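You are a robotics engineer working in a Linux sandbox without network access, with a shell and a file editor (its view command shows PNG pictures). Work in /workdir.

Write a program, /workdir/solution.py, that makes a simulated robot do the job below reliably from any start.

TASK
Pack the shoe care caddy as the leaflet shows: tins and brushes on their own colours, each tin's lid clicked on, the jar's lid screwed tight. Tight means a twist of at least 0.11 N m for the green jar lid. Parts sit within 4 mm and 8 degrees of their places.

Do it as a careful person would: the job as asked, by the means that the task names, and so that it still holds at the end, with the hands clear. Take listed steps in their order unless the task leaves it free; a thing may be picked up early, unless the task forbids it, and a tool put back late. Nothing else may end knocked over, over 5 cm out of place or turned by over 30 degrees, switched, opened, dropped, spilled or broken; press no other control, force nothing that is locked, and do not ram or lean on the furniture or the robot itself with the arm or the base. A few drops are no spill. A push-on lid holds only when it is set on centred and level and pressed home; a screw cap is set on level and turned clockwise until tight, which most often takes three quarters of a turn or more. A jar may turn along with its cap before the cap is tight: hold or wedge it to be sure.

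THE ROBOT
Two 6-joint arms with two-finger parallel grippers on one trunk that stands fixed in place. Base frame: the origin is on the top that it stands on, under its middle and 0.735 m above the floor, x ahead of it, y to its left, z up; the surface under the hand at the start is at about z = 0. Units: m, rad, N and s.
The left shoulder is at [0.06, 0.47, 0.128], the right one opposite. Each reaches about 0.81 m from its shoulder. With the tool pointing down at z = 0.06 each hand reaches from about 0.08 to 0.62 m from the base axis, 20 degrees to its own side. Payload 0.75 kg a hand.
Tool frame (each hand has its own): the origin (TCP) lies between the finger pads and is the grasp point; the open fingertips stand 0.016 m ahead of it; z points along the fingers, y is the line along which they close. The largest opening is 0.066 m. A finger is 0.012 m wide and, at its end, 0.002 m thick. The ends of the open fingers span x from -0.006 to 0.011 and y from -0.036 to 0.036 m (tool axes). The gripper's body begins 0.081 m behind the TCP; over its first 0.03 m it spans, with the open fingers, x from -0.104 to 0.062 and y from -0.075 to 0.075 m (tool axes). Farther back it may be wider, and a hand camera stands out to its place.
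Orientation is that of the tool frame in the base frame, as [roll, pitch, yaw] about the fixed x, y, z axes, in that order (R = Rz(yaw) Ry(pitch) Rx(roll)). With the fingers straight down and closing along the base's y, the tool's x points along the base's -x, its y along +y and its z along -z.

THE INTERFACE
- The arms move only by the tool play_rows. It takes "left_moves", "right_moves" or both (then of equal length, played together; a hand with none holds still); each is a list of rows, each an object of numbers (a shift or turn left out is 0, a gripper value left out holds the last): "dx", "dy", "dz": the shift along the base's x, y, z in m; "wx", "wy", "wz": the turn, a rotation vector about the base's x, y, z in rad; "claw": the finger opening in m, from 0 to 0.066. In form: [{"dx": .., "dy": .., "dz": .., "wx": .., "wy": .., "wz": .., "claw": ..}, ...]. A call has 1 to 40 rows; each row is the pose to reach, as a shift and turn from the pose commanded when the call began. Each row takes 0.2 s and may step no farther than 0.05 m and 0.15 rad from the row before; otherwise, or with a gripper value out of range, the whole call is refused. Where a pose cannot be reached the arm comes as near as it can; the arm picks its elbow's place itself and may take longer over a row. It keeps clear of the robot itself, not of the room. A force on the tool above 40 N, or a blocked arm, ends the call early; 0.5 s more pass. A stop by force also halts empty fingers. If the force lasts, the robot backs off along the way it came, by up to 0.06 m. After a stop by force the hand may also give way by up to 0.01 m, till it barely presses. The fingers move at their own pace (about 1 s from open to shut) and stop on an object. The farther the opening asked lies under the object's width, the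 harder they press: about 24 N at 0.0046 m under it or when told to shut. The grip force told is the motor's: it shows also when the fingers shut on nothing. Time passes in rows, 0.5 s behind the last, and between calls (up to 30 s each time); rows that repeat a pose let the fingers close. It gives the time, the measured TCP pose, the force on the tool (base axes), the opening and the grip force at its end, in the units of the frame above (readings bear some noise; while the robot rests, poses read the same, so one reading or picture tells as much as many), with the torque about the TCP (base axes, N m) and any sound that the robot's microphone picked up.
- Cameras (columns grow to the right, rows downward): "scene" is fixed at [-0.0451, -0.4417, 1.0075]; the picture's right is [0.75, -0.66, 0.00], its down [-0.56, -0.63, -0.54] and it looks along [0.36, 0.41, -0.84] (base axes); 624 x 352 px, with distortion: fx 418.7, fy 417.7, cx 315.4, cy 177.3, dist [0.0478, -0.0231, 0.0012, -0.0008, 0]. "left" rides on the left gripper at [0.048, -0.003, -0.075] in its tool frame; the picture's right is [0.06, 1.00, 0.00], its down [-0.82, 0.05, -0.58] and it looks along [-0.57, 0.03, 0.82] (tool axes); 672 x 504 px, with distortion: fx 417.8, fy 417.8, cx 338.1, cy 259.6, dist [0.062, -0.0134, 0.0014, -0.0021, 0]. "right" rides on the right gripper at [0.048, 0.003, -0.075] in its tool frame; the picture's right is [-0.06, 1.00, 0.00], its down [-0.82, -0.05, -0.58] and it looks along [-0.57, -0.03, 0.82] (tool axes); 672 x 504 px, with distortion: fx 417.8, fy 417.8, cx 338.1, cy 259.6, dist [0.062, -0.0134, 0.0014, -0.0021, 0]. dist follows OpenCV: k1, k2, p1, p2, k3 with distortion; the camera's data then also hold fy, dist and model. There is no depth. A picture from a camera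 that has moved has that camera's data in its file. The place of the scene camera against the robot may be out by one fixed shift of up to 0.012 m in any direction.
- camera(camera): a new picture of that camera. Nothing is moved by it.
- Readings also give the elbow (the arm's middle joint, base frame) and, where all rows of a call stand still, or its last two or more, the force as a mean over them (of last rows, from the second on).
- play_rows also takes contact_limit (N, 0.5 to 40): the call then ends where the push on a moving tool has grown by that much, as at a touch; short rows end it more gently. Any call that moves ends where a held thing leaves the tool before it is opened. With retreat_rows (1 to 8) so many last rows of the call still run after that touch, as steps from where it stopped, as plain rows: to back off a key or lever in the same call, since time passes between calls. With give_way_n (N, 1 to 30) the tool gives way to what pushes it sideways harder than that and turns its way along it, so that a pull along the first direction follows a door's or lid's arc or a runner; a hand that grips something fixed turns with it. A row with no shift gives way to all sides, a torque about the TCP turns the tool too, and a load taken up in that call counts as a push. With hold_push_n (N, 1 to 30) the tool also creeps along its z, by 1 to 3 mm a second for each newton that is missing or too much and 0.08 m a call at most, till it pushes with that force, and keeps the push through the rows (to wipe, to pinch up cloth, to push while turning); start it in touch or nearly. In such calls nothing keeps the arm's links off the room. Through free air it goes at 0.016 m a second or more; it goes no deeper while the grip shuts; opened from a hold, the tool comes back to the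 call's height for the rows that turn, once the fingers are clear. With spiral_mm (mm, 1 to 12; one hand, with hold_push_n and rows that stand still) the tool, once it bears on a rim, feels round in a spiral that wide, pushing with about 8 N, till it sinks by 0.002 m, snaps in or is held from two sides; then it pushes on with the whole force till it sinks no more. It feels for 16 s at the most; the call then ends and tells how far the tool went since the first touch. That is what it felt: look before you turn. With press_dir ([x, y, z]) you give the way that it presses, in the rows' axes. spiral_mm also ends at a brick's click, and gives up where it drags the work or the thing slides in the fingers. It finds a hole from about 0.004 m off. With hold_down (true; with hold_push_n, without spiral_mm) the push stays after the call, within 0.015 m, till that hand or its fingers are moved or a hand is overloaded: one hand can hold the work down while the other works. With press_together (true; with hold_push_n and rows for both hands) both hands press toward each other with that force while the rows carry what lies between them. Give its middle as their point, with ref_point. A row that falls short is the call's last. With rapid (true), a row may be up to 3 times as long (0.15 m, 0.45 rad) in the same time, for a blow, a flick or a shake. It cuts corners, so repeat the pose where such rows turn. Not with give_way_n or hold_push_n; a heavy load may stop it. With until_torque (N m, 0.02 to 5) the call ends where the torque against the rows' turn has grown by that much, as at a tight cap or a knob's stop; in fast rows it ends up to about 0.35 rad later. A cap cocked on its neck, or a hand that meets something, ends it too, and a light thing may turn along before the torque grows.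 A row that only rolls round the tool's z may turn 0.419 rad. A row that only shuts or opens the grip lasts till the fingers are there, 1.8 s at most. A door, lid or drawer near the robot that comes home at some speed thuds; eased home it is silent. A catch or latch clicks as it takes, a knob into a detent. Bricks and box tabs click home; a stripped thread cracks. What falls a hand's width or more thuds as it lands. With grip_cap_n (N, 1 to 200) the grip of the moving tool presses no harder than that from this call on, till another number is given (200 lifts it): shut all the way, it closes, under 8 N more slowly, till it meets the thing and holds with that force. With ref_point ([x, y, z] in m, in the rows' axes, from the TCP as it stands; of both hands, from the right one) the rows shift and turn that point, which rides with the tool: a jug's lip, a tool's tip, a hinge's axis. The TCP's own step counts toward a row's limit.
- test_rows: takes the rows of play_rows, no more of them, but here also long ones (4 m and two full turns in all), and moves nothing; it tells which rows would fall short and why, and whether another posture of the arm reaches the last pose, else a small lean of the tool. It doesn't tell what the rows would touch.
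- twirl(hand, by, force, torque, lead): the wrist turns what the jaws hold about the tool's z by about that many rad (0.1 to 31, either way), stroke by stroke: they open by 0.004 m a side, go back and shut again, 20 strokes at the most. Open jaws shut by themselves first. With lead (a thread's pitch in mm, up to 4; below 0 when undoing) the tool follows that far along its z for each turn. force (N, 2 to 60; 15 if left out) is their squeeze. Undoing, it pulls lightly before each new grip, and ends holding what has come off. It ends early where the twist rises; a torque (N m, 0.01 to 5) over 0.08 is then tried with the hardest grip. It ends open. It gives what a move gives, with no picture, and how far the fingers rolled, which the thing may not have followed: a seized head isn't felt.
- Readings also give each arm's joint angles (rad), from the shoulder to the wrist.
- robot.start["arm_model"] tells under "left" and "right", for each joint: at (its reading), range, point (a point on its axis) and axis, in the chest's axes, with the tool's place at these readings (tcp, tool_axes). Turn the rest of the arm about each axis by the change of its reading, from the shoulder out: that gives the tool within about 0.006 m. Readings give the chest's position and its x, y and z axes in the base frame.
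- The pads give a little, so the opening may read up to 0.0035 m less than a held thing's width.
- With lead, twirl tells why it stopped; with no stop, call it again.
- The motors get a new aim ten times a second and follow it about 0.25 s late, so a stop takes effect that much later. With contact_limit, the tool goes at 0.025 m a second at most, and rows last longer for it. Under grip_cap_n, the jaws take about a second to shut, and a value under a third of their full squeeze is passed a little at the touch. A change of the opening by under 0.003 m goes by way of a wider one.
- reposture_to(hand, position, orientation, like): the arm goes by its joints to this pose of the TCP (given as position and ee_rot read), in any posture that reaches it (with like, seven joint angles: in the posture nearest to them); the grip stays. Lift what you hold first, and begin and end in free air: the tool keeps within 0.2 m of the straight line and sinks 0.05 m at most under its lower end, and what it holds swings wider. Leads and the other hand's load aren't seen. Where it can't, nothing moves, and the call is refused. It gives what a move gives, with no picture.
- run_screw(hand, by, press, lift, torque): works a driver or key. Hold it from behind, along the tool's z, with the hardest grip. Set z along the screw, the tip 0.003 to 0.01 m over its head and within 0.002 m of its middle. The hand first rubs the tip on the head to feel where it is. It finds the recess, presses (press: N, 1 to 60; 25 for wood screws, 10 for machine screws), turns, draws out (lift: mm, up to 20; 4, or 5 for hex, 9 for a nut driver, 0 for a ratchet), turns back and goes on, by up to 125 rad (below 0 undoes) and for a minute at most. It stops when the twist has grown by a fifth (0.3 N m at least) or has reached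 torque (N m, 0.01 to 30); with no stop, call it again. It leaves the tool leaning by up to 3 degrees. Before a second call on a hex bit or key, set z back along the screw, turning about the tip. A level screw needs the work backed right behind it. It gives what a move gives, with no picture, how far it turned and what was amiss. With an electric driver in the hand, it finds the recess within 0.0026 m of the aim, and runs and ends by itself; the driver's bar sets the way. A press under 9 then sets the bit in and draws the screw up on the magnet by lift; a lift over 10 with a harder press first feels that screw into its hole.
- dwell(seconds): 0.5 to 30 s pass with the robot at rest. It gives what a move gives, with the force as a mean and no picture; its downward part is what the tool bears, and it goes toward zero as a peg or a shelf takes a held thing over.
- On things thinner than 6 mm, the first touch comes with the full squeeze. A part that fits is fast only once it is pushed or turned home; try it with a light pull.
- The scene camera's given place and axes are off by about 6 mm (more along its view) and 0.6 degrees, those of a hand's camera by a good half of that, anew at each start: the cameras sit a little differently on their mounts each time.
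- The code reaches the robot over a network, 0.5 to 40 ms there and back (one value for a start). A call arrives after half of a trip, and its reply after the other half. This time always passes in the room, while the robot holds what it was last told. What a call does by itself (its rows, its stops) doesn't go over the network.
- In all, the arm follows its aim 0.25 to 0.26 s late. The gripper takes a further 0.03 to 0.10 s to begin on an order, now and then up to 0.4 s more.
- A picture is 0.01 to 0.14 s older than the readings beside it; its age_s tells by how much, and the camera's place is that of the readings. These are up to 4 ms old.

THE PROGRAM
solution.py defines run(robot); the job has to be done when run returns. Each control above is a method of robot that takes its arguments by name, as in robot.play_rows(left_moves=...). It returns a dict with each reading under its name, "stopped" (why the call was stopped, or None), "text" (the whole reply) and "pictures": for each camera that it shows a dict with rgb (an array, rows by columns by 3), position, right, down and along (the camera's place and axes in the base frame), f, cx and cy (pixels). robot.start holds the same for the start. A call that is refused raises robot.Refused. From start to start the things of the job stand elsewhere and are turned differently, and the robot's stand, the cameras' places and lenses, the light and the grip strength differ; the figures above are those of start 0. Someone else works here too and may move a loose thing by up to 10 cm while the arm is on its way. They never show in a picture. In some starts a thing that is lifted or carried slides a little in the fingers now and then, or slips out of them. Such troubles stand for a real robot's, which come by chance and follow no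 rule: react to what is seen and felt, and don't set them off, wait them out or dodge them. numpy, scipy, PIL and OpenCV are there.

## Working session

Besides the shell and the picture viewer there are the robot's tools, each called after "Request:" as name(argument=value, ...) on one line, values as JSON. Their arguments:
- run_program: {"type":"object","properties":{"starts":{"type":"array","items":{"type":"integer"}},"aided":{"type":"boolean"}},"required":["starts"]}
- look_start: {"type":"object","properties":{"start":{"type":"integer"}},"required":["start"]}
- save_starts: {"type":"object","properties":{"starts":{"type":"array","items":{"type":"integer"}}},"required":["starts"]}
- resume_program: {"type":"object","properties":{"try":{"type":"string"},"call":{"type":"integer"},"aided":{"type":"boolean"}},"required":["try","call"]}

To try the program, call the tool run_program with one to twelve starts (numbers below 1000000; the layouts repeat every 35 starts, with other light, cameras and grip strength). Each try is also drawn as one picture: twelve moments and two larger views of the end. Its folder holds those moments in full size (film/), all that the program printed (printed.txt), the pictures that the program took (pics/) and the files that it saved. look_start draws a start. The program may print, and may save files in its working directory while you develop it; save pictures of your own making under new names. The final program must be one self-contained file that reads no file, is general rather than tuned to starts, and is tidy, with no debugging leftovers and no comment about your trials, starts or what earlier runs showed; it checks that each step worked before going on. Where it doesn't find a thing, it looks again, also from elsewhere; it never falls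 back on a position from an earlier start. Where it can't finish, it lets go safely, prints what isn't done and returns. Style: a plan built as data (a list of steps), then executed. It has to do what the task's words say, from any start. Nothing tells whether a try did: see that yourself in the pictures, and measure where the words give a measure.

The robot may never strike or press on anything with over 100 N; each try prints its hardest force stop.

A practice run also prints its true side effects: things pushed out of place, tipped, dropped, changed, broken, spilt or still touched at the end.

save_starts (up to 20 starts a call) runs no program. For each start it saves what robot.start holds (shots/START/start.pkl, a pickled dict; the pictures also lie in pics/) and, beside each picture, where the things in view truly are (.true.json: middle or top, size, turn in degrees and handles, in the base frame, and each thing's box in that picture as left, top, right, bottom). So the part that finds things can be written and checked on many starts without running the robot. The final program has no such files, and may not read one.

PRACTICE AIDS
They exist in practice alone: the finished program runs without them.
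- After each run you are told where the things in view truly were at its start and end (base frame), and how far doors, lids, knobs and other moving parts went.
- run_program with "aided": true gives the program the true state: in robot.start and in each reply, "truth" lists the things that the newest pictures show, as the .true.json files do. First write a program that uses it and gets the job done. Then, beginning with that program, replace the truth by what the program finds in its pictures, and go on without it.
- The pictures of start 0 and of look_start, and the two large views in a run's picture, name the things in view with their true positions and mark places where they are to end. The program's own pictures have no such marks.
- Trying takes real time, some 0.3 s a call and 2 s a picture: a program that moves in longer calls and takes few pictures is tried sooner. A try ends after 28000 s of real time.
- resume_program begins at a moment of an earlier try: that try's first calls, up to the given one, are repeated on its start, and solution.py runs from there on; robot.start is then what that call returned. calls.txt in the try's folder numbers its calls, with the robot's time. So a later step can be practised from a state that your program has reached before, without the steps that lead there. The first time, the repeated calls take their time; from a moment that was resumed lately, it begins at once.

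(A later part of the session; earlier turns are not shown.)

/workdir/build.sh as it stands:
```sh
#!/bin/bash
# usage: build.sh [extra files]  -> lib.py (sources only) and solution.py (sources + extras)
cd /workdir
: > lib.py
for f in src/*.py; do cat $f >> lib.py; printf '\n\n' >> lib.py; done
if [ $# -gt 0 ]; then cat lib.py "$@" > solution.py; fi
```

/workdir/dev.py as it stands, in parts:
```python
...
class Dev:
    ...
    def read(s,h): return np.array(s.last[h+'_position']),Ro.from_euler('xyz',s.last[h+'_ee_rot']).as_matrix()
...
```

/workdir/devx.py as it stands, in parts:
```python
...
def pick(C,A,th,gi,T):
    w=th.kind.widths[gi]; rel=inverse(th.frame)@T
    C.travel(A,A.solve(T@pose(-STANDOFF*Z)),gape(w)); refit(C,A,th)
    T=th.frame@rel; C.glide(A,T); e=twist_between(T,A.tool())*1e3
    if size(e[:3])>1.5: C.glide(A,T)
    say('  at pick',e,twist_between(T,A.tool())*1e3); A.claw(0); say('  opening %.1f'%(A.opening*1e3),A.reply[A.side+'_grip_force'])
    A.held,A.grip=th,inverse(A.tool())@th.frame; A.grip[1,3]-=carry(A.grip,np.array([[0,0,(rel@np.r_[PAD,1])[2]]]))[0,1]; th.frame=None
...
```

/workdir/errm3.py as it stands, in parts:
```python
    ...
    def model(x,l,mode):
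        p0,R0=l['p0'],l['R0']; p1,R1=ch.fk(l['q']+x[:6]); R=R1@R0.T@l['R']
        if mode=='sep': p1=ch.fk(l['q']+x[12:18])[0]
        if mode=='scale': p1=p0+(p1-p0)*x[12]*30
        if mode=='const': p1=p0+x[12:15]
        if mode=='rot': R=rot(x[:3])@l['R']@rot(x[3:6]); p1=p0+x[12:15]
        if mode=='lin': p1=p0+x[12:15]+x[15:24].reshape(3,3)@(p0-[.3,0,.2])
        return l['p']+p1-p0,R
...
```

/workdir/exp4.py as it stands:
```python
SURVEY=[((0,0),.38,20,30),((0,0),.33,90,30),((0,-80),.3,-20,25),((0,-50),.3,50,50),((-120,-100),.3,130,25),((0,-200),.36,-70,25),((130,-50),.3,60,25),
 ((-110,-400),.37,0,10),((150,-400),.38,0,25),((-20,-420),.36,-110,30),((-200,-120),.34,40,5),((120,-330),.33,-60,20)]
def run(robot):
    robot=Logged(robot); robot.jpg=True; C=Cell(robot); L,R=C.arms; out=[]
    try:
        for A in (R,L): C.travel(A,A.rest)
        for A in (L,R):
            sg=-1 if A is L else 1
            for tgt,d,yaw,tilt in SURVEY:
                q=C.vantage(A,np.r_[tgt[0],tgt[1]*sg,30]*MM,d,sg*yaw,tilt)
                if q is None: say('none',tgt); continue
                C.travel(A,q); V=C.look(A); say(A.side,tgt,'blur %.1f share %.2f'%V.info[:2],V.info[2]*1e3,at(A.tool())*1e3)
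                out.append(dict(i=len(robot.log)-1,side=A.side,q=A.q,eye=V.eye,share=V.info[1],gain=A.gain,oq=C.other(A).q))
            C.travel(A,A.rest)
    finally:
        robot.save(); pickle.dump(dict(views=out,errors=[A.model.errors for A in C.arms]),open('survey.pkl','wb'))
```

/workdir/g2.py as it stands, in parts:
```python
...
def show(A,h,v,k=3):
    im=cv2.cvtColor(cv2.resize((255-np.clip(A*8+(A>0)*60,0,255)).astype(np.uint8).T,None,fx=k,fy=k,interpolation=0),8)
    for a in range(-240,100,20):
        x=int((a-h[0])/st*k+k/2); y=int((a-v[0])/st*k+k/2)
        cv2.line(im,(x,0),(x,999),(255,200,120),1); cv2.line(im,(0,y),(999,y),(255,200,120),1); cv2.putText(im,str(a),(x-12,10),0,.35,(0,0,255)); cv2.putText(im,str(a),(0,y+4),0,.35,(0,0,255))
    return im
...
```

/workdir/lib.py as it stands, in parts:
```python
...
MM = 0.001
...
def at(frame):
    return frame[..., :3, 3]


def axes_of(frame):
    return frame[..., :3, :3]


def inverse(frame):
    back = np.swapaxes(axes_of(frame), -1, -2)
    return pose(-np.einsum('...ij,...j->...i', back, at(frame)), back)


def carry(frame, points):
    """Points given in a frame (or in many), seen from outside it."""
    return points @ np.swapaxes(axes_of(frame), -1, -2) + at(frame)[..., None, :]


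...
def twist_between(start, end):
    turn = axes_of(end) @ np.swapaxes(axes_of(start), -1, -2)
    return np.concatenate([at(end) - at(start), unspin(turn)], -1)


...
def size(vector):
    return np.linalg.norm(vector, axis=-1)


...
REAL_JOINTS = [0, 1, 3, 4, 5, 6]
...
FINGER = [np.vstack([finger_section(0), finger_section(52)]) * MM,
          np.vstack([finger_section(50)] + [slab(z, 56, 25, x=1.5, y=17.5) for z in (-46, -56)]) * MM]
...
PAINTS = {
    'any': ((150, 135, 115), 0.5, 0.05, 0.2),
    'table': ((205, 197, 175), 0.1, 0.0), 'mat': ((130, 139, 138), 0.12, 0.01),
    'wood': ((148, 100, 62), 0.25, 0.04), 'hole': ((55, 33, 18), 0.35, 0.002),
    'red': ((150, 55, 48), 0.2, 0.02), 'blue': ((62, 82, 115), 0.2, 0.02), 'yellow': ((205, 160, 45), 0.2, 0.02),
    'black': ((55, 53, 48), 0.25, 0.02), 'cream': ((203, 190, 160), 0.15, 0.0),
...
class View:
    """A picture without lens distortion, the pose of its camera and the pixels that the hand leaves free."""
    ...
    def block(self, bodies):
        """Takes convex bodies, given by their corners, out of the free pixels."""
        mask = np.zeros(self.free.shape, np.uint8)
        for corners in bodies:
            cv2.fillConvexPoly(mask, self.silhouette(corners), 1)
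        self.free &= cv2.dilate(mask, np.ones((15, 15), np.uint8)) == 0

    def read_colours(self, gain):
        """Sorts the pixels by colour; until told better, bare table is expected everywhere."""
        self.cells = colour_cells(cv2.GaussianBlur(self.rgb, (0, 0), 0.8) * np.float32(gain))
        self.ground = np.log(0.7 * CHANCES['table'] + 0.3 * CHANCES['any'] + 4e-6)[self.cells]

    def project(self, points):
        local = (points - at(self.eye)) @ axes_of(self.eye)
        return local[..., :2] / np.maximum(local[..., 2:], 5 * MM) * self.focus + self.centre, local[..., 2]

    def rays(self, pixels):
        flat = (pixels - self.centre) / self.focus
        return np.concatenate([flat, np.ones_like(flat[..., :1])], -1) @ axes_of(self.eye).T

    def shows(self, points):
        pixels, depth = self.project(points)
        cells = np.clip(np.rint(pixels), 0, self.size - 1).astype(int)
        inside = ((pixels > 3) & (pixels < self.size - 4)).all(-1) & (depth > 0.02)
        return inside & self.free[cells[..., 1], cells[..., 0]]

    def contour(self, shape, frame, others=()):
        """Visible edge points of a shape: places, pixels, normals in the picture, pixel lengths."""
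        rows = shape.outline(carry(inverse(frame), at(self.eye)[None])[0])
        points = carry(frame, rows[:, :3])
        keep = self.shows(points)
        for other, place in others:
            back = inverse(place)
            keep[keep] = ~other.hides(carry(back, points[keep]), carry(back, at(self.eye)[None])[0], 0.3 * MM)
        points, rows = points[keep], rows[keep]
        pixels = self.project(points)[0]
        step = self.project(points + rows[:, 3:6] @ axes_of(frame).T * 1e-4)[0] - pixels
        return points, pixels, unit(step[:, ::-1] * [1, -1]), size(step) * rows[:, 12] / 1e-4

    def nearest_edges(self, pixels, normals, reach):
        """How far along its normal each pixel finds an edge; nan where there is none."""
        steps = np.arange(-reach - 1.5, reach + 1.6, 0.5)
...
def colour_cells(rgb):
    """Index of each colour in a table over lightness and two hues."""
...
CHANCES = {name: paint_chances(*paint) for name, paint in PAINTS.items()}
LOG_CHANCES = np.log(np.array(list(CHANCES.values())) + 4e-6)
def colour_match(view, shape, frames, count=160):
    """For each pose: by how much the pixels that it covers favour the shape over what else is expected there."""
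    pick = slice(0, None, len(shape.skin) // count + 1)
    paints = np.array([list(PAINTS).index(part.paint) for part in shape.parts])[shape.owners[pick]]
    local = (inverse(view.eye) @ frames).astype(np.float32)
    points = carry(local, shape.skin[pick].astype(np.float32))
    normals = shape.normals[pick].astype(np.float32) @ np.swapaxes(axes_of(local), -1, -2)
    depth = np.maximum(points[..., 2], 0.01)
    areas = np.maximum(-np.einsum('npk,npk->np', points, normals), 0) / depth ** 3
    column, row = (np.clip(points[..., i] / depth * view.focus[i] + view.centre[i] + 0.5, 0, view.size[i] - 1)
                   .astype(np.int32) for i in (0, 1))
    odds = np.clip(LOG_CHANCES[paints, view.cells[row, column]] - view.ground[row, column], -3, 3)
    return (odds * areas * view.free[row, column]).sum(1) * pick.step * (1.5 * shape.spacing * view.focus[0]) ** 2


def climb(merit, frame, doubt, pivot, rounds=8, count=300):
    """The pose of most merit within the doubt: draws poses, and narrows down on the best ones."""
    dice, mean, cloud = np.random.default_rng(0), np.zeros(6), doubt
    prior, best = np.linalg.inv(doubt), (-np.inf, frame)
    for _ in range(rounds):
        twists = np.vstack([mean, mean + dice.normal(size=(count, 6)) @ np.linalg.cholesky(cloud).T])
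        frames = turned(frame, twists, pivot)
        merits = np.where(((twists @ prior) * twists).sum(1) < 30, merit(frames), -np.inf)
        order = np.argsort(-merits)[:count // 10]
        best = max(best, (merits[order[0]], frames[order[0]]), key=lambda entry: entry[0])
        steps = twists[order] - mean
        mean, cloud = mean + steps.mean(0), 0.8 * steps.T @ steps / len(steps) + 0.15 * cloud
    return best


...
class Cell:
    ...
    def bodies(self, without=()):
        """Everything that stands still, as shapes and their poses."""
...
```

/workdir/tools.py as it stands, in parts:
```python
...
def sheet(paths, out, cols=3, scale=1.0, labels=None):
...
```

View /workdir/v/a.png

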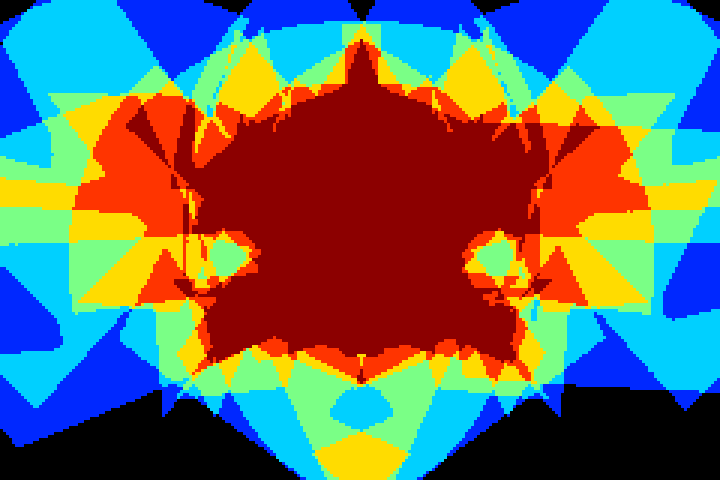

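Request:
run_program(starts=[0,1,2,3,5,6,8,9,12,21,27,29], aided=true)

```text
start 0: the program ran to its end; ended at 152 s after 52 calls; force stops 0; side effects: none; picture: runs/011_start0/film.png
truly, at the start (base frame, m): red wax tin middle [0.45, 0.497, 0.016], turned -112.0 degrees; blue wax tin middle [0.387, 0.264, 0.019], turned -90.0 degrees; yellow wax tin middle [0.384, 0.364, 0.019], turned -170.0 degrees; shoe cream jar middle [0.264, 0.267, 0.033], turned -79.0 degrees; black travel brush middle [0.292, -0.218, 0.025], turned -88.0 degrees; beige travel brush middle [0.555, -0.248, 0.02], turned -94.0 degrees; dauber brush middle [0.513, 0.138, 0.06], turned 64.0 degrees; dauber brush middle [0.515, -0.026, 0.06], turned 129.0 degrees; pocket horn middle [0.449, -0.299, 0.072], turned -90.0 degrees; suede eraser middle [0.469, -0.442, 0.01], turned 21.0 degrees; proofing stick middle [0.22, -0.207, 0.047], turned 61.0 degrees; red wax lid middle [0.498, 0.268, 0.013], turned -104.0 degrees; blue wax lid middle [0.318, 0.463, 0.013], turned 148.0 degrees; yellow wax lid middle [0.202, 0.345, 0.012], turned -27.0 degrees; green jar lid middle [0.509, 0.357, 0.015], turned -105.0 degrees; drying block middle [0.452, -0.243, 0.023], turned -90.0 degrees
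truly, at the end (base frame, m): red wax tin middle [0.45, 0.497, 0.016], turned -112.0 degrees; blue wax tin middle [0.387, 0.264, 0.019], turned -90.0 degrees; yellow wax tin middle [0.384, 0.364, 0.019], turned -170.0 degrees; shoe cream jar middle [0.264, 0.267, 0.033], turned -79.0 degrees; black travel brush middle [0.292, -0.218, 0.025], turned -88.0 degrees; beige travel brush middle [0.555, -0.248, 0.02], turned -94.0 degrees; dauber brush middle [0.513, 0.138, 0.06], turned 64.0 degrees; dauber brush middle [0.515, -0.026, 0.06], turned 129.0 degrees; pocket horn middle [0.449, -0.299, 0.072], turned -90.0 degrees; suede eraser middle [0.469, -0.442, 0.01], turned 21.0 degrees; proofing stick middle [0.22, -0.207, 0.047], turned 61.0 degrees; red wax lid middle [0.498, 0.268, 0.013], turned -104.0 degrees; blue wax lid middle [0.318, 0.463, 0.013], turned 148.0 degrees; yellow wax lid middle [0.202, 0.345, 0.012], turned -27.0 degrees; green jar lid middle [0.509, 0.357, 0.015], turned -105.0 degrees; drying block middle [0.452, -0.243, 0.023], turned -90.0 degrees

start 1: the program ran to its end; ended at 149 s after 52 calls; force stops 0; side effects: none; picture: runs/011_start1/film.png
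truly, at the start (base frame, m): red wax tin middle [0.218, 0.479, 0.019], turned 78.0 degrees; blue wax tin middle [0.443, 0.419, 0.019], turned 9.0 degrees; yellow wax tin middle [0.211, 0.273, 0.019], turned -16.0 degrees; shoe cream jar middle [0.55, 0.326, 0.028], turned 180.0 degrees; beige travel brush middle [0.196, -0.327, 0.023], turned 67.0 degrees; dauber brush middle [0.152, -0.071, 0.01], turned 96.0 degrees; dauber brush middle [0.304, -0.33, 0.06], turned 152.0 degrees; pocket horn middle [0.449, -0.299, 0.072], turned -90.0 degrees; suede eraser middle [0.175, -0.148, 0.014], turned -133.0 degrees; proofing stick middle [0.5, -0.071, 0.047], turned -100.0 degrees; red wax lid middle [0.376, 0.25, 0.013], turned 0.0 degrees; blue wax lid middle [0.425, 0.548, 0.005], turned 140.0 degrees; yellow wax lid middle [0.272, 0.373, 0.013], turned -149.0 degrees; green jar lid middle [0.538, 0.432, 0.012], turned -39.0 degrees; drying block middle [0.452, -0.243, 0.023], turned -90.0 degrees
truly, at the end (base frame, m): red wax tin middle [0.218, 0.479, 0.019], turned 78.0 degrees; blue wax tin middle [0.443, 0.419, 0.019], turned 9.0 degrees; yellow wax tin middle [0.211, 0.273, 0.019], turned -16.0 degrees; shoe cream jar middle [0.55, 0.326, 0.028], turned 180.0 degrees; black travel brush middle [0.292, -0.218, 0.025], turned -88.0 degrees; beige travel brush middle [0.196, -0.327, 0.023], turned 67.0 degrees; dauber brush middle [0.152, -0.071, 0.01], turned 96.0 degrees; dauber brush middle [0.304, -0.33, 0.06], turned 152.0 degrees; pocket horn middle [0.449, -0.299, 0.072], turned -90.0 degrees; suede eraser middle [0.175, -0.148, 0.014], turned -133.0 degrees; proofing stick middle [0.5, -0.071, 0.047], turned -100.0 degrees; red wax lid middle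 [0.376, 0.25, 0.013], turned 0.0 degrees; blue wax lid middle [0.425, 0.548, 0.005], turned 140.0 degrees; yellow wax lid middle [0.272, 0.373, 0.013], turned -149.0 degrees; green jar lid middle [0.538, 0.432, 0.012], turned -39.0 degrees; drying block middle [0.452, -0.243, 0.023], turned -90.0 degrees

start 2: the program ran to its end; ended at 147 s after 52 calls; force stops 0; side effects: none; picture: runs/011_start2/film.png
truly, at the start (base frame, m): red wax tin middle [0.383, 0.374, 0.019], turned 98.0 degrees; blue wax tin middle [0.498, 0.442, 0.019], turned 156.0 degrees; yellow wax tin middle [0.195, 0.508, 0.011], turned 39.0 degrees; shoe cream jar middle [0.489, 0.242, 0.033], turned 173.0 degrees; black travel brush middle [0.199, -0.358, 0.024], turned 42.0 degrees; beige travel brush middle [0.318, -0.329, 0.025], turned -96.0 degrees; dauber brush middle [0.511, 0.149, 0.06], turned -81.0 degrees; dauber brush middle [0.501, -0.032, 0.06], turned -107.0 degrees; pocket horn middle [0.449, -0.299, 0.072], turned -90.0 degrees; suede eraser middle [0.408, -0.387, 0.037], turned -144.0 degrees; proofing stick middle [0.159, -0.191, 0.013], turned -90.0 degrees; red wax lid middle [0.203, 0.112, 0.012], turned 108.0 degrees; blue wax lid middle [0.416, 0.464, 0.013], turned 112.0 degrees; yellow wax lid middle [0.202, 0.419, 0.012], turned 124.0 degrees; green jar lid middle [0.55, 0.317, 0.007], turned 171.0 degrees; drying block middle [0.452, -0.243, 0.023], turned -90.0 degrees
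truly, at the end (base frame, m): red wax tin middle [0.383, 0.374, 0.019], turned 98.0 degrees; blue wax tin middle [0.498, 0.442, 0.019], turned 156.0 degrees; yellow wax tin middle [0.195, 0.508, 0.011], turned 39.0 degrees; shoe cream jar middle [0.489, 0.242, 0.033], turned 173.0 degrees; black travel brush middle [0.199, -0.358, 0.024], turned 42.0 degrees; beige travel brush middle [0.318, -0.329, 0.025], turned -96.0 degrees; dauber brush middle [0.511, 0.149, 0.06], turned -81.0 degrees; dauber brush middle [0.501, -0.032, 0.06], turned -107.0 degrees; pocket horn middle [0.449, -0.299, 0.072], turned -90.0 degrees; suede eraser middle [0.408, -0.387, 0.037], turned -144.0 degrees; proofing stick middle [0.159, -0.191, 0.013], turned -90.0 degrees; red wax lid middle [0.203, 0.112, 0.012], turned 108.0 degrees; blue wax lid middle [0.416, 0.464, 0.013], turned 112.0 degrees; yellow wax lid middle [0.202, 0.419, 0.012], turned 124.0 degrees; green jar lid middle [0.55, 0.317, 0.007], turned 171.0 degrees; drying block middle [0.452, -0.243, 0.023], turned -90.0 degrees

start 3: the program ran to its end; ended at 151 s after 52 calls; force stops 0; side effects: none; picture: runs/011_start3/film.png
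truly, at the start (base frame, m): red wax tin middle [0.298, 0.499, 0.015], turned 68.0 degrees; blue wax tin middle [0.552, 0.307, 0.011], turned 56.0 degrees; yellow wax tin middle [0.467, 0.495, 0.016], turned -60.0 degrees; shoe cream jar middle [0.622, 0.39, 0.025], turned 8.0 degrees; black travel brush middle [0.2, -0.197, 0.024], turned -141.0 degrees; beige travel brush middle [0.483, -0.378, 0.025], turned 163.0 degrees; dauber brush middle [0.534, -0.224, 0.052], turned 20.0 degrees; dauber brush middle [0.228, -0.359, 0.06], turned 66.0 degrees; pocket horn middle [0.449, -0.299, 0.072], turned -90.0 degrees; suede eraser middle [0.221, -0.112, 0.037], turned -32.0 degrees; proofing stick middle [0.225, -0.289, 0.047], turned 152.0 degrees; red wax lid middle [0.201, 0.348, 0.011], turned -82.0 degrees; blue wax lid middle [0.257, 0.268, 0.013], turned 22.0 degrees; yellow wax lid middle [0.201, 0.079, 0.011], turned 152.0 degrees; green jar lid middle [0.32, 0.364, 0.015], turned -6.0 degrees; shoe care caddy middle [0.358, 0.042, 0.031], turned -90.0 degrees
truly, at the end (base frame, m): red wax tin middle [0.298, 0.499, 0.015], turned 68.0 degrees; blue wax tin middle [0.552, 0.307, 0.011], turned 56.0 degrees; yellow wax tin middle [0.467, 0.495, 0.016], turned -60.0 degrees; shoe cream jar middle [0.622, 0.39, 0.025], turned 8.0 degrees; black travel brush middle [0.2, -0.197, 0.024], turned -141.0 degrees; beige travel brush middle [0.483, -0.378, 0.025], turned 163.0 degrees; dauber brush middle [0.534, -0.224, 0.052], turned 20.0 degrees; dauber brush middle [0.228, -0.359, 0.06], turned 66.0 degrees; pocket horn middle [0.449, -0.299, 0.072], turned -90.0 degrees; suede eraser middle [0.221, -0.112, 0.037], turned -32.0 degrees; red wax lid middle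 [0.201, 0.348, 0.011], turned -82.0 degrees; blue wax lid middle [0.257, 0.268, 0.013], turned 22.0 degrees; yellow wax lid middle [0.201, 0.079, 0.011], turned 152.0 degrees; green jar lid middle [0.32, 0.364, 0.015], turned -6.0 degrees; drying block middle [0.452, -0.243, 0.023], turned -90.0 degrees; shoe care caddy middle [0.358, 0.042, 0.031], turned -90.0 degrees

start 5: the program ran to its end; ended at 155 s after 54 calls; force stops 0; side effects: none; picture: runs/011_start5/film.png
truly, at the start (base frame, m): red wax tin middle [0.558, 0.442, 0.011], turned 24.0 degrees; blue wax tin middle [0.202, -0.004, 0.018], turned -56.0 degrees; yellow wax tin middle [0.605, 0.288, 0.011], turned -65.0 degrees; shoe cream jar middle [0.362, 0.341, 0.033], turned 43.0 degrees; black travel brush middle [0.233, -0.245, 0.025], turned 12.0 degrees; beige travel brush middle [0.358, -0.33, 0.025], turned -69.0 degrees; dauber brush middle [0.156, -0.324, 0.014], turned 82.0 degrees; dauber brush middle [0.424, -0.421, 0.06], turned -6.0 degrees; pocket horn middle [0.449, -0.349, 0.072], turned -90.0 degrees; suede eraser middle [0.238, -0.47, 0.029], turned 163.0 degrees; proofing stick middle [0.514, -0.361, 0.047], turned 120.0 degrees; red wax lid middle [0.214, 0.382, 0.013], turned 33.0 degrees; blue wax lid middle [0.206, 0.265, 0.013], turned 38.0 degrees; yellow wax lid middle [0.327, 0.481, 0.005], turned -99.0 degrees; green jar lid middle [0.446, 0.332, 0.015], turned -109.0 degrees; shoe care caddy middle [0.358, -0.008, 0.031], turned -90.0 degrees
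truly, at the end (base frame, m): red wax tin middle [0.558, 0.442, 0.011], turned 24.0 degrees; blue wax tin middle [0.202, -0.004, 0.018], turned -56.0 degrees; yellow wax tin middle [0.605, 0.288, 0.011], turned -65.0 degrees; shoe cream jar middle [0.362, 0.341, 0.033], turned 43.0 degrees; black travel brush middle [0.233, -0.245, 0.025], turned 12.0 degrees; beige travel brush middle [0.358, -0.33, 0.025], turned -69.0 degrees; dauber brush middle [0.156, -0.324, 0.014], turned 82.0 degrees; dauber brush middle [0.424, -0.421, 0.06], turned -6.0 degrees; pocket horn middle [0.449, -0.349, 0.072], turned -90.0 degrees; suede eraser middle [0.238, -0.47, 0.029], turned 163.0 degrees; proofing stick middle [0.514, -0.361, 0.047], turned 120.0 degrees; red wax lid middle [0.214, 0.382, 0.013], turned 33.0 degrees; blue wax lid middle [0.206, 0.265, 0.013], turned 38.0 degrees; yellow wax lid middle [0.327, 0.481, 0.005], turned -99.0 degrees; green jar lid middle [0.446, 0.332, 0.015], turned -109.0 degrees; drying block middle [0.452, -0.293, 0.023], turned -90.0 degrees

start 6: the program ran to its end; ended at 151 s after 52 calls; force stops 0; side effects: none; picture: runs/011_start6/film.png
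truly, at the start (base frame, m): red wax tin middle [0.449, 0.28, 0.019], turned 94.0 degrees; blue wax tin middle [0.253, 0.266, 0.019], turned 125.0 degrees; yellow wax tin middle [0.146, 0.177, 0.016], turned -45.0 degrees; shoe cream jar middle [0.339, 0.213, 0.033], turned 144.0 degrees; black travel brush middle [0.195, -0.278, 0.025], turned -16.0 degrees; beige travel brush middle [0.314, -0.268, 0.025], turned -88.0 degrees; dauber brush middle [0.468, -0.284, 0.06], turned 35.0 degrees; dauber brush middle [0.18, -0.435, 0.06], turned -52.0 degrees; pocket horn middle [0.399, -0.349, 0.072], turned -90.0 degrees; suede eraser middle [0.166, -0.196, 0.037], turned -36.0 degrees; proofing stick middle [0.523, -0.383, 0.013], turned 91.0 degrees; red wax lid middle [0.411, 0.385, 0.013], turned 30.0 degrees; blue wax lid middle [0.22, 0.41, 0.013], turned -102.0 degrees; yellow wax lid middle [0.149, 0.327, 0.011], turned 89.0 degrees; green jar lid middle [0.445, 0.218, 0.015], turned -2.0 degrees; drying block middle [0.402, -0.293, 0.023], turned -90.0 degrees
truly, at the end (base frame, m): red wax tin middle [0.449, 0.28, 0.019], turned 94.0 degrees; blue wax tin middle [0.253, 0.266, 0.019], turned 125.0 degrees; yellow wax tin middle [0.146, 0.177, 0.016], turned -45.0 degrees; shoe cream jar middle [0.339, 0.213, 0.033], turned 144.0 degrees; black travel brush middle [0.195, -0.278, 0.025], turned -16.0 degrees; beige travel brush middle [0.314, -0.268, 0.025], turned -88.0 degrees; dauber brush middle [0.468, -0.284, 0.06], turned 35.0 degrees; dauber brush middle [0.18, -0.435, 0.06], turned -52.0 degrees; pocket horn middle [0.399, -0.349, 0.072], turned -90.0 degrees; suede eraser middle [0.166, -0.196, 0.037], turned -36.0 degrees; proofing stick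 middle [0.523, -0.383, 0.013], turned 91.0 degrees; red wax lid middle [0.411, 0.385, 0.013], turned 30.0 degrees; blue wax lid middle [0.22, 0.41, 0.013], turned -102.0 degrees; yellow wax lid middle [0.149, 0.327, 0.011], turned 89.0 degrees; green jar lid middle [0.445, 0.218, 0.015], turned -2.0 degrees; drying block middle [0.402, -0.293, 0.023], turned -90.0 degrees

start 8: the program ran to its end; ended at 154 s after 52 calls; force stops 0; side effects: none; picture: runs/011_start8/film.png
truly, at the start (base frame, m): red wax tin middle [0.411, 0.444, 0.019], turned 158.0 degrees; blue wax tin middle [0.403, 0.57, 0.011], turned 150.0 degrees; yellow wax tin middle [0.237, 0.441, 0.019], turned 135.0 degrees; shoe cream jar middle [0.457, 0.26, 0.033], turned -153.0 degrees; black travel brush middle [0.292, -0.218, 0.025], turned -88.0 degrees; beige travel brush middle [0.205, -0.36, 0.025], turned -41.0 degrees; dauber brush middle [0.379, -0.152, 0.06], turned -45.0 degrees; dauber brush middle [0.31, -0.323, 0.06], turned -131.0 degrees; pocket horn middle [0.449, -0.299, 0.072], turned -90.0 degrees; suede eraser middle [0.511, -0.203, 0.037], turned -134.0 degrees; proofing stick middle [0.234, -0.207, 0.047], turned -176.0 degrees; red wax lid middle [0.202, 0.144, 0.012], turned -107.0 degrees; blue wax lid middle [0.201, 0.316, 0.011], turned -115.0 degrees; yellow wax lid middle [0.299, 0.264, 0.013], turned -60.0 degrees; green jar lid middle [0.532, 0.381, 0.013], turned 105.0 degrees; shoe care caddy middle [0.358, 0.042, 0.031], turned -90.0 degrees
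truly, at the end (base frame, m): red wax tin middle [0.411, 0.444, 0.019], turned 158.0 degrees; blue wax tin middle [0.403, 0.57, 0.011], turned 150.0 degrees; yellow wax tin middle [0.237, 0.441, 0.019], turned 135.0 degrees; shoe cream jar middle [0.457, 0.26, 0.033], turned -153.0 degrees; black travel brush middle [0.292, -0.218, 0.025], turned -88.0 degrees; beige travel brush middle [0.205, -0.36, 0.025], turned -41.0 degrees; dauber brush middle [0.379, -0.152, 0.06], turned -45.0 degrees; pocket horn middle [0.449, -0.299, 0.072], turned -90.0 degrees; suede eraser middle [0.511, -0.203, 0.037], turned -134.0 degrees; proofing stick middle [0.234, -0.207, 0.047], turned -176.0 degrees; red wax lid middle [0.202, 0.144, 0.012], turned -107.0 degrees; blue wax lid middle [0.201, 0.316, 0.011], turned -115.0 degrees; yellow wax lid middle [0.299, 0.264, 0.013], turned -60.0 degrees; green jar lid middle [0.532, 0.381, 0.013], turned 105.0 degrees; drying block middle [0.452, -0.243, 0.023], turned -90.0 degrees; shoe care caddy middle [0.358, 0.042, 0.031], turned -90.0 degrees

start 9: the program ran to its end; ended at 150 s after 52 calls; force stops 0; side effects: none; picture: runs/011_start9/film.png
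truly, at the start (base frame, m): red wax tin middle [0.319, 0.575, 0.011], turned 99.0 degrees; blue wax tin middle [0.214, 0.316, 0.019], turned -117.0 degrees; yellow wax tin middle [0.192, 0.134, 0.016], turned 13.0 degrees; shoe cream jar middle [0.428, 0.316, 0.033], turned 131.0 degrees; black travel brush middle [0.345, -0.193, 0.025], turned -171.0 degrees; beige travel brush middle [0.211, -0.353, 0.025], turned -154.0 degrees; dauber brush middle [0.315, -0.413, 0.052], turned 84.0 degrees; dauber brush middle [0.421, -0.45, 0.01], turned -174.0 degrees; pocket horn middle [0.449, -0.299, 0.072], turned -90.0 degrees; suede eraser middle [0.571, -0.302, 0.01], turned -81.0 degrees; proofing stick middle [0.514, -0.229, 0.047], turned -166.0 degrees; red wax lid middle [0.563, 0.328, 0.005], turned 39.0 degrees; blue wax lid middle [0.378, 0.458, 0.013], turned -90.0 degrees; yellow wax lid middle [0.331, 0.324, 0.013], turned -93.0 degrees; green jar lid middle [0.477, 0.411, 0.015], turned -96.0 degrees; shoe care caddy middle [0.358, 0.042, 0.031], turned -90.0 degrees
truly, at the end (base frame, m): red wax tin middle [0.319, 0.575, 0.011], turned 99.0 degrees; blue wax tin middle [0.214, 0.316, 0.019], turned -117.0 degrees; yellow wax tin middle [0.192, 0.134, 0.016], turned 13.0 degrees; shoe cream jar middle [0.428, 0.316, 0.033], turned 131.0 degrees; black travel brush middle [0.345, -0.193, 0.025], turned -171.0 degrees; beige travel brush middle [0.211, -0.353, 0.025], turned -154.0 degrees; dauber brush middle [0.421, -0.45, 0.01], turned -174.0 degrees; pocket horn middle [0.449, -0.299, 0.072], turned -90.0 degrees; suede eraser middle [0.571, -0.302, 0.01], turned -81.0 degrees; proofing stick middle [0.514, -0.229, 0.047], turned -166.0 degrees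; red wax lid middle [0.563, 0.328, 0.005], turned 39.0 degrees; blue wax lid middle [0.378, 0.458, 0.013], turned -90.0 degrees; yellow wax lid middle [0.331, 0.324, 0.013], turned -93.0 degrees; green jar lid middle [0.477, 0.411, 0.015], turned -96.0 degrees; drying block middle [0.452, -0.243, 0.023], turned -90.0 degrees; shoe care caddy middle [0.358, 0.042, 0.031], turned -90.0 degrees

start 12: the program ran to its end; ended at 151 s after 52 calls; force stops 0; side effects: none; picture: runs/011_start12/film.png
truly, at the start (base frame, m): red wax tin middle [0.366, 0.569, 0.011], turned -5.0 degrees; blue wax tin middle [0.457, 0.261, 0.019], turned -19.0 degrees; yellow wax tin middle [0.204, 0.159, 0.018], turned -174.0 degrees; shoe cream jar middle [0.501, -0.021, 0.033], turned -124.0 degrees; black travel brush middle [0.29, -0.416, 0.023], turned -75.0 degrees; beige travel brush middle [0.385, -0.221, 0.025], turned -88.0 degrees; dauber brush middle [0.309, -0.199, 0.06], turned 121.0 degrees; dauber brush middle [0.473, -0.385, 0.06], turned -173.0 degrees; pocket horn middle [0.449, -0.299, 0.072], turned -90.0 degrees; suede eraser middle [0.158, -0.31, 0.01], turned 66.0 degrees; proofing stick middle [0.418, -0.389, 0.047], turned 70.0 degrees; red wax lid middle [0.432, 0.428, 0.013], turned -97.0 degrees; blue wax lid middle [0.197, 0.328, 0.011], turned -130.0 degrees; yellow wax lid middle [0.328, 0.427, 0.013], turned 90.0 degrees; green jar lid middle [0.516, 0.426, 0.015], turned 127.0 degrees; shoe care caddy middle [0.358, 0.042, 0.031], turned -90.0 degrees
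truly, at the end (base frame, m): red wax tin middle [0.366, 0.569, 0.011], turned -5.0 degrees; blue wax tin middle [0.457, 0.261, 0.019], turned -19.0 degrees; yellow wax tin middle [0.204, 0.159, 0.018], turned -174.0 degrees; shoe cream jar middle [0.501, -0.021, 0.033], turned -124.0 degrees; black travel brush middle [0.29, -0.416, 0.023], turned -75.0 degrees; beige travel brush middle [0.385, -0.221, 0.025], turned -88.0 degrees; dauber brush middle [0.309, -0.199, 0.06], turned 121.0 degrees; dauber brush middle [0.473, -0.385, 0.06], turned -173.0 degrees; pocket horn middle [0.449, -0.299, 0.072], turned -90.0 degrees; suede eraser middle [0.158, -0.31, 0.01], turned 66.0 degrees; proofing stick middle [0.418, -0.389, 0.047], turned 70.0 degrees; red wax lid middle [0.432, 0.428, 0.013], turned -97.0 degrees; blue wax lid middle [0.197, 0.328, 0.011], turned -130.0 degrees; yellow wax lid middle [0.328, 0.427, 0.013], turned 90.0 degrees; green jar lid middle [0.516, 0.426, 0.015], turned 127.0 degrees; drying block middle [0.452, -0.243, 0.023], turned -90.0 degrees

start 21: the program ran to its end; ended at 151 s after 52 calls; force stops 0; side effects: none; picture: runs/011_start21/film.png
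truly, at the start (base frame, m): red wax tin middle [0.614, 0.335, 0.011], turned 65.0 degrees; blue wax tin middle [0.475, 0.368, 0.019], turned -171.0 degrees; yellow wax tin middle [0.362, 0.495, 0.016], turned 20.0 degrees; shoe cream jar middle [0.507, 0.118, 0.033], turned -171.0 degrees; black travel brush middle [0.262, -0.286, 0.025], turned 80.0 degrees; beige travel brush middle [0.364, -0.306, 0.025], turned 126.0 degrees; dauber brush middle [0.256, -0.45, 0.01], turned 7.0 degrees; dauber brush middle [0.502, -0.127, 0.06], turned 143.0 degrees; pocket horn middle [0.449, -0.299, 0.072], turned -90.0 degrees; suede eraser middle [0.337, -0.427, 0.029], turned -116.0 degrees; proofing stick middle [0.477, -0.428, 0.039], turned -159.0 degrees; red wax lid middle [0.237, 0.305, 0.013], turned -6.0 degrees; blue wax lid middle [0.279, 0.489, 0.011], turned -115.0 degrees; yellow wax lid middle [0.198, 0.115, 0.011], turned -143.0 degrees; green jar lid middle [0.568, 0.415, 0.007], turned 70.0 degrees; shoe care caddy middle [0.358, 0.042, 0.031], turned -90.0 degrees
truly, at the end (base frame, m): red wax tin middle [0.614, 0.335, 0.011], turned 65.0 degrees; blue wax tin middle [0.475, 0.368, 0.019], turned -171.0 degrees; yellow wax tin middle [0.362, 0.495, 0.016], turned 20.0 degrees; shoe cream jar middle [0.507, 0.118, 0.033], turned -171.0 degrees; black travel brush middle [0.262, -0.286, 0.025], turned 80.0 degrees; beige travel brush middle [0.364, -0.306, 0.025], turned 126.0 degrees; dauber brush middle [0.256, -0.45, 0.01], turned 7.0 degrees; pocket horn middle [0.449, -0.299, 0.072], turned -90.0 degrees; suede eraser middle [0.337, -0.427, 0.029], turned -116.0 degrees; proofing stick middle [0.477, -0.428, 0.039], turned -159.0 degrees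; red wax lid middle [0.237, 0.305, 0.013], turned -6.0 degrees; blue wax lid middle [0.279, 0.489, 0.011], turned -115.0 degrees; yellow wax lid middle [0.198, 0.115, 0.011], turned -143.0 degrees; green jar lid middle [0.568, 0.415, 0.007], turned 70.0 degrees; drying block middle [0.452, -0.243, 0.023], turned -90.0 degrees; shoe care caddy middle [0.358, 0.042, 0.031], turned -90.0 degrees

start 27: the program ran to its end; ended at 152 s after 52 calls; force stops 0; side effects: none; picture: runs/011_start27/film.png
truly, at the start (base frame, m): red wax tin middle [0.319, 0.355, 0.019], turned 83.0 degrees; blue wax tin middle [0.497, 0.15, 0.019], turned -94.0 degrees; yellow wax tin middle [0.55, 0.404, 0.015], turned -128.0 degrees; shoe cream jar middle [0.214, 0.087, 0.033], turned -41.0 degrees; black travel brush middle [0.291, -0.305, 0.025], turned -89.0 degrees; beige travel brush middle [0.364, -0.218, 0.025], turned -88.0 degrees; dauber brush middle [0.579, -0.345, 0.01], turned 91.0 degrees; dauber brush middle [0.51, -0.008, 0.06], turned 49.0 degrees; pocket horn middle [0.449, -0.299, 0.072], turned -90.0 degrees; suede eraser middle [0.441, -0.38, 0.037], turned 18.0 degrees; proofing stick middle [0.168, -0.34, 0.013], turned 61.0 degrees; red wax lid middle [0.292, 0.484, 0.012], turned 146.0 degrees; blue wax lid middle [0.196, 0.292, 0.01], turned -114.0 degrees; yellow wax lid middle [0.399, 0.41, 0.013], turned -10.0 degrees; green jar lid middle [0.23, 0.37, 0.015], turned -66.0 degrees; shoe care caddy middle [0.358, 0.042, 0.031], turned -90.0 degrees
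truly, at the end (base frame, m): red wax tin middle [0.319, 0.355, 0.019], turned 83.0 degrees; blue wax tin middle [0.497, 0.15, 0.019], turned -94.0 degrees; yellow wax tin middle [0.55, 0.404, 0.015], turned -128.0 degrees; shoe cream jar middle [0.214, 0.087, 0.033], turned -41.0 degrees; black travel brush middle [0.291, -0.305, 0.025], turned -89.0 degrees; beige travel brush middle [0.364, -0.218, 0.025], turned -88.0 degrees; dauber brush middle [0.579, -0.345, 0.01], turned 91.0 degrees; dauber brush middle [0.51, -0.008, 0.06], turned 49.0 degrees; pocket horn middle [0.449, -0.299, 0.072], turned -90.0 degrees; suede eraser middle [0.441, -0.38, 0.037], turned 18.0 degrees; proofing stick middle [0.168, -0.34, 0.013], turned 61.0 degrees; red wax lid middle [0.292, 0.484, 0.012], turned 146.0 degrees; blue wax lid middle [0.196, 0.292, 0.01], turned -114.0 degrees; yellow wax lid middle [0.399, 0.41, 0.013], turned -10.0 degrees; green jar lid middle [0.23, 0.37, 0.015], turned -66.0 degrees; drying block middle [0.452, -0.243, 0.023], turned -90.0 degrees

start 29: the program ran to its end; ended at 150 s after 52 calls; force stops 0; side effects: none; picture: runs/011_start29/film.png
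truly, at the start (base frame, m): red wax tin middle [0.384, 0.472, 0.019], turned 103.0 degrees; blue wax tin middle [0.237, 0.36, 0.019], turned -178.0 degrees; yellow wax tin middle [0.255, 0.258, 0.019], turned -132.0 degrees; shoe cream jar middle [0.338, 0.276, 0.033], turned 65.0 degrees; black travel brush middle [0.189, -0.269, 0.025], turned -86.0 degrees; beige travel brush middle [0.298, -0.26, 0.025], turned -158.0 degrees; dauber brush middle [0.105, 0.011, 0.01], turned 64.0 degrees; dauber brush middle [0.261, -0.437, 0.052], turned -53.0 degrees; pocket horn middle [0.399, -0.299, 0.072], turned -90.0 degrees; suede eraser middle [0.207, -0.365, 0.037], turned 46.0 degrees; proofing stick middle [0.117, -0.328, 0.013], turned 74.0 degrees; red wax lid middle [0.148, 0.101, 0.011], turned 90.0 degrees; blue wax lid middle [0.243, 0.494, 0.01], turned -168.0 degrees; yellow wax lid middle [0.16, 0.196, 0.013], turned -63.0 degrees; green jar lid middle [0.599, 0.34, 0.007], turned 160.0 degrees; drying block middle [0.402, -0.243, 0.023], turned -90.0 degrees
truly, at the end (base frame, m): red wax tin middle [0.384, 0.472, 0.019], turned 103.0 degrees; blue wax tin middle [0.237, 0.36, 0.019], turned -178.0 degrees; yellow wax tin middle [0.255, 0.258, 0.019], turned -132.0 degrees; shoe cream jar middle [0.338, 0.276, 0.033], turned 65.0 degrees; black travel brush middle [0.189, -0.269, 0.025], turned -86.0 degrees; beige travel brush middle [0.298, -0.26, 0.025], turned -158.0 degrees; dauber brush middle [0.105, 0.011, 0.01], turned 64.0 degrees; dauber brush middle [0.261, -0.437, 0.052], turned -53.0 degrees; pocket horn middle [0.399, -0.299, 0.072], turned -90.0 degrees; suede eraser middle [0.207, -0.365, 0.037], turned 46.0 degrees; proofing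 stick middle [0.117, -0.328, 0.013], turned 74.0 degrees; red wax lid middle [0.148, 0.101, 0.011], turned 90.0 degrees; blue wax lid middle [0.243, 0.494, 0.01], turned -168.0 degrees; yellow wax lid middle [0.16, 0.196, 0.013], turned -63.0 degrees; green jar lid middle [0.599, 0.34, 0.007], turned 160.0 degrees; drying block middle [0.402, -0.243, 0.023], turned -90.0 degrees
```

```bash
cd /workdir && cat > /tmp/ed.py <<'E'
s=open('src/e_vision.py').read()
a=s.index('    def read_colours'); b=s.index('    def project')
s=s[:a]+'''    def read_colours(self, gain):
        """Sorts the pixels, four at a time, by colour; until told better, bare table is expected everywhere."""
        self.colours = cv2.resize(self.rgb, None, fx=0.5, fy=0.5, interpolation=cv2.INTER_AREA)
        self.cells, self.usable = colour_cells(self.colours * np.float32(gain)), self.free[::2, ::2]
        self.ground = np.log(0.7 * CHANCES['table'] + 0.3 * CHANCES['any'] + 4e-6)[self.cells]
        self.depth = np.full(self.cells.shape, np.inf, np.float32)

    def layer(self, shape, frame):
        """The paint and the depth that a shape would show in each colour cell."""
        paints, depths = np.zeros(self.cells.shape, int), np.full(self.cells.shape, np.inf, np.float32)
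        for part in shape.parts:
            pixels, depth = self.project(carry(frame, part.corners))
            low, high = (pixels.min(0), pixels.max(0) + 2) if depth.min() > 5 * MM else (0 * self.size, self.size)
            (left, top), (right, bottom) = (np.clip([low, high], 0, self.size) / 2).astype(int)
            if depth.max() < 0.02 or left == right or top == bottom:
                continue
            box, normals = np.s_[top:bottom, left:right], part.planes[:, :3] @ axes_of(frame).T
            heights = part.planes[:, 3] + normals @ (at(self.eye) - at(frame))
            rays = self.rays(2 * np.mgrid[left:right, top:bottom].T + 0.5).reshape(-1, 3)
            rates = np.float32(normals / -heights[:, None]) @ np.float32(rays.T)
            enter, leave = rates[heights > 0].min(0, initial=1e3), rates[heights < 0].max(0, initial=1e-3)
            hits = np.where(enter > leave, 1 / np.maximum(enter, 1e-3), np.inf).reshape(bottom - top, -1)
            paints[box][hits < depths[box]] = list(PAINTS).index(part.paint)
            depths[box] = np.minimum(depths[box], hits)
        return paints, depths

    def expect(self, shape, frame):
        """Enters a shape into what the picture is expected to show."""
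        paints, depths = self.layer(shape, frame)
        front = depths < self.depth
        self.depth[front], self.ground[front] = depths[front], LOG_CHANCES[paints[front], self.cells[front]]
        return paints, front

'''+s[b:]
a=s.index('    column, row = '); b=s.index('def climb')
s=s[:a]+'''    column, row = ((points[..., i] / depth * np.float32(view.focus[i] / 2) + np.float32(view.centre[i] / 2 + 0.25))
                   .clip(0, view.size[i] // 2 - 1).astype(np.int32) for i in (0, 1))
    index = row * view.cells.shape[1] + column
    odds = np.clip(LOG_CHANCES[paints, view.cells.take(index)] - view.ground.take(index), -3, 3)
    shown = view.usable.take(index) & (depth < view.depth.take(index) + 6 * MM)
    return (odds * areas * shown).sum(1) * pick.step * (1.5 * shape.spacing * view.focus[0]) ** 2


'''+s[b:]
open('src/e_vision.py','w').write(s)
E
python3 /tmp/ed.py; ./build.sh devx.py exp4.py
cat > data.py <<'E'
import pickle,cv2,numpy as np,sys,json
import lib
from lib import *
np.set_printoptions(linewidth=200,suppress=True,precision=1)
STARTS=[0,1,2,3,5,6,8,9,12,21,27,29]
TN={'first dauber':'dauber brush','second dauber':'dauber brush','horn':'pocket horn','eraser':'suede eraser','stick':'proofing stick','black brush':'black travel brush','beige brush':'beige travel brush','jar':'shoe cream jar','jar lid':'green jar lid','block':'drying block'}
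for c in('red','blue','yellow'): TN[c+' tin']=c+' wax tin'; TN[c+' lid']=c+' wax lid'
def setq(A,q):
    z=np.zeros(7); z[REAL_JOINTS]=q*A.mirror; A.reply=dict(A.reply,**{A.side+'_joint angles':z})
def pic(d,c):
    p=dict(d['pictures'][c]); p['rgb']=cv2.imdecode(np.frombuffer(p['png'],np.uint8),1)[...,::-1].copy(); return p
def load(s,cls=Cell):
    D=f'runs/011_start{s}/'; log=pickle.load(open(D+'log.pkl','rb')); sv=pickle.load(open(D+'survey.pkl','rb'))
    class R: start=dict(log[0],pictures={c:pic(log[0],c) for c in log[0]['pictures']})
    C=cls(R()); by={A.side:A for A in C.arms}
    for A,e in zip(C.arms,sv['errors']): A.model.errors=e
    for v in sv['views']:
        A=by[v['side']]; exp=A.model.expect(v['q'])[0]; V=View(pic(log[v['i']],A.side),v['eye'] if v['share']>.75 else exp); V.side=A.side; V.miss=twist_between(exp,V.eye); V.share=v['share']; V.q,V.oq=v['q'],v['oq']
        T=V.eye@inverse(A.model.mount); V.block([carry(T,(c+Y*.033)*[1,k,1]) for c in FINGER for k in(1,-1)]); A.gain=v['gain']; V.read_colours(A.gain); C.views.append(V)
    L,R=C.arms; off=(L.shoulder-L.model.base+R.shoulder-R.model.base)/2
    C.off=np.array([min((.358,.308),key=lambda x:abs(x-off[0])),min((.042,-.008),key=lambda x:abs(x-off[1])),0]); T={}
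    for d in log:
        for t in d.get('truth') or []: T[t['name'],tuple(t['centre'])]=dict(t,c=np.array(t['centre'])-C.off)
    C.truth=list(T.values()); C.foggy=False
    return C
E
cat > /tmp/t.py <<'E'
import sys; sys.path.insert(0,'/workdir')
from data import *
import time
for s in STARTS:
    C=load(s); print(s,len(C.truth),'shares',' '.join('%.2f'%V.share for V in C.views),'miss mm',' '.join('%.1f'%(size(V.miss[:3]+np.cross(V.miss[3:],V.eye[:3,2]*.3))*1e3) for V in C.views))
t=time.time(); ims=[]
P=np.array([p[0] for p in PAINTS.values()],np.uint8)
for V in C.views[::2]:
    pt=np.zeros(V.cells.shape,int)
    for S,F in C.bodies():
        p,f=V.expect(S,F); pt[f]=p[f]
    ims+=[V.colours[::-1,::-1,::-1].copy(),(P[pt]*V.usable[...,None])[::-1,::-1,::-1].copy()]
print((time.time()-t)/12)
from tools import sheet
sheet(ims,'/workdir/v/a.png',cols=6)
E
python3 /tmp/t.py
```

```text
0 17 shares 0.99 0.98 0.95 0.97 0.99 0.94 0.94 0.83 0.71 0.74 0.95 0.75 0.95 0.95 0.99 0.93 0.95 0.98 0.84 0.93 0.75 0.94 0.94 1.00 miss mm 1.0 0.4 0.6 0.9 0.1 0.2 1.6 0.8 0.0 0.0 0.7 0.0 0.6 0.2 0.6 0.6 0.3 0.6 0.3 0.8 0.0 0.6 0.8 0.7
1 18 shares 0.96 0.98 0.96 0.98 0.94 0.98 0.94 0.76 0.77 0.77 0.95 0.86 0.91 0.93 0.98 0.94 0.97 0.98 0.83 0.79 0.62 0.92 0.88 0.91 miss mm 0.7 0.3 0.4 0.9 0.3 0.6 0.2 0.7 0.7 0.3 0.5 0.7 0.7 0.5 0.9 1.4 0.2 0.9 1.5 1.0 0.0 1.3 0.8 1.2
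2 17 shares 0.98 0.95 0.94 0.95 0.98 0.97 0.92 0.82 0.68 0.90 0.93 0.89 0.87 0.89 0.95 0.90 0.93 0.96 0.81 0.82 0.63 0.83 0.78 0.90 miss mm 1.0 0.3 0.1 0.4 0.5 0.1 0.4 1.0 0.0 0.4 1.1 0.6 1.0 1.3 1.0 0.8 0.7 1.0 1.4 0.4 0.0 0.5 0.5 0.7
3 18 shares 0.86 0.92 0.94 0.94 0.93 0.96 0.97 0.87 0.64 0.76 0.75 0.84 0.86 0.90 0.99 0.94 0.88 0.92 0.88 0.81 0.68 0.71 0.79 0.78 miss mm 0.5 0.4 0.6 0.3 0.7 0.4 0.6 1.0 0.0 0.8 0.0 0.3 0.8 0.3 0.6 0.5 0.6 0.8 0.5 0.9 0.0 0.0 0.8 0.7
5 17 shares 0.94 0.95 0.95 0.96 0.94 0.99 0.93 0.84 0.78 0.88 0.92 1.00 0.91 0.96 0.98 0.95 0.94 0.96 0.85 0.79 0.78 0.78 0.93 0.88 miss mm 0.8 0.6 0.8 0.3 0.5 0.3 0.2 0.6 1.1 0.6 0.4 0.5 1.4 0.6 0.6 0.9 0.7 1.1 1.5 0.4 1.7 0.8 0.6 0.1
6 18 shares 0.95 0.97 0.92 0.97 0.94 0.96 0.93 0.80 0.81 0.87 0.87 0.86 0.94 0.94 0.92 0.92 0.93 0.94 0.95 0.72 0.75 0.86 0.82 0.95 miss mm 1.4 0.4 0.5 0.3 0.3 0.4 0.6 0.7 0.8 0.7 1.1 0.7 0.9 0.4 0.0 0.3 0.7 0.4 0.9 0.0 0.0 0.7 0.5 0.5
8 18 shares 0.89 0.92 0.96 0.98 0.94 0.93 0.98 0.93 0.69 0.82 0.77 0.93 0.86 0.85 0.93 0.92 0.87 0.94 0.89 0.82 0.66 0.86 0.75 0.83 miss mm 2.4 0.7 0.1 0.8 0.6 0.3 1.2 0.5 0.0 0.7 0.9 0.7 0.6 0.3 0.6 0.9 0.2 0.2 1.0 0.1 0.0 0.8 0.0 0.3
9 17 shares 0.94 0.96 0.98 0.98 0.96 0.98 0.95 0.87 0.80 0.81 0.90 0.99 0.94 0.97 0.99 0.96 0.97 0.98 0.89 0.89 0.74 0.96 0.90 0.97 miss mm 0.8 1.2 0.5 0.5 0.3 0.4 0.5 0.9 0.7 1.1 0.3 1.1 0.4 0.3 0.4 0.7 0.3 0.8 0.5 0.5 0.0 0.6 0.5 0.3
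12 19 shares 0.98 0.98 0.97 0.97 0.97 0.95 0.98 0.88 0.67 0.82 0.90 0.90 0.85 0.95 0.97 0.91 0.93 0.90 0.80 0.88 0.60 0.84 0.69 0.79 miss mm 2.3 0.3 0.3 0.9 0.3 0.7 1.2 3.2 0.0 0.7 0.9 0.3 0.5 0.3 0.3 0.5 1.0 0.8 0.5 0.3 0.0 0.4 0.0 0.8
21 18 shares 0.94 0.94 0.97 0.96 0.98 0.96 0.90 0.91 0.72 0.83 0.94 0.89 0.93 0.95 0.98 0.95 0.97 0.98 0.84 0.91 0.82 0.97 0.97 0.96 miss mm 0.8 0.9 0.5 0.7 0.3 0.6 1.0 1.5 0.0 0.7 0.5 0.6 1.1 1.0 1.0 0.8 0.8 0.6 0.4 0.3 0.5 0.4 0.1 0.5
27 17 shares 0.95 0.95 0.92 0.96 0.93 0.97 0.95 0.85 0.76 0.78 0.85 0.95 0.87 0.89 0.97 0.93 0.92 0.96 0.86 0.92 0.64 0.95 0.80 0.96 miss mm 0.7 0.2 0.6 0.3 0.2 0.4 0.3 0.5 0.2 0.5 0.4 0.9 0.2 0.7 0.5 0.3 0.5 0.5 1.0 0.6 0.0 0.4 0.8 0.6
29 17 shares 0.94 0.95 0.92 0.97 0.94 0.91 0.96 0.74 0.71 0.80 0.81 0.88 0.93 0.94 0.95 0.92 0.92 0.96 0.83 0.90 0.59 0.74 0.93 0.98 miss mm 1.1 0.8 0.1 0.4 0.7 0.6 0.8 0.0 0.0 0.9 0.4 0.8 0.3 0.5 0.4 1.6 0.5 0.4 1.2 0.7 0.0 0.0 0.2 0.1
0.019237677256266277
```

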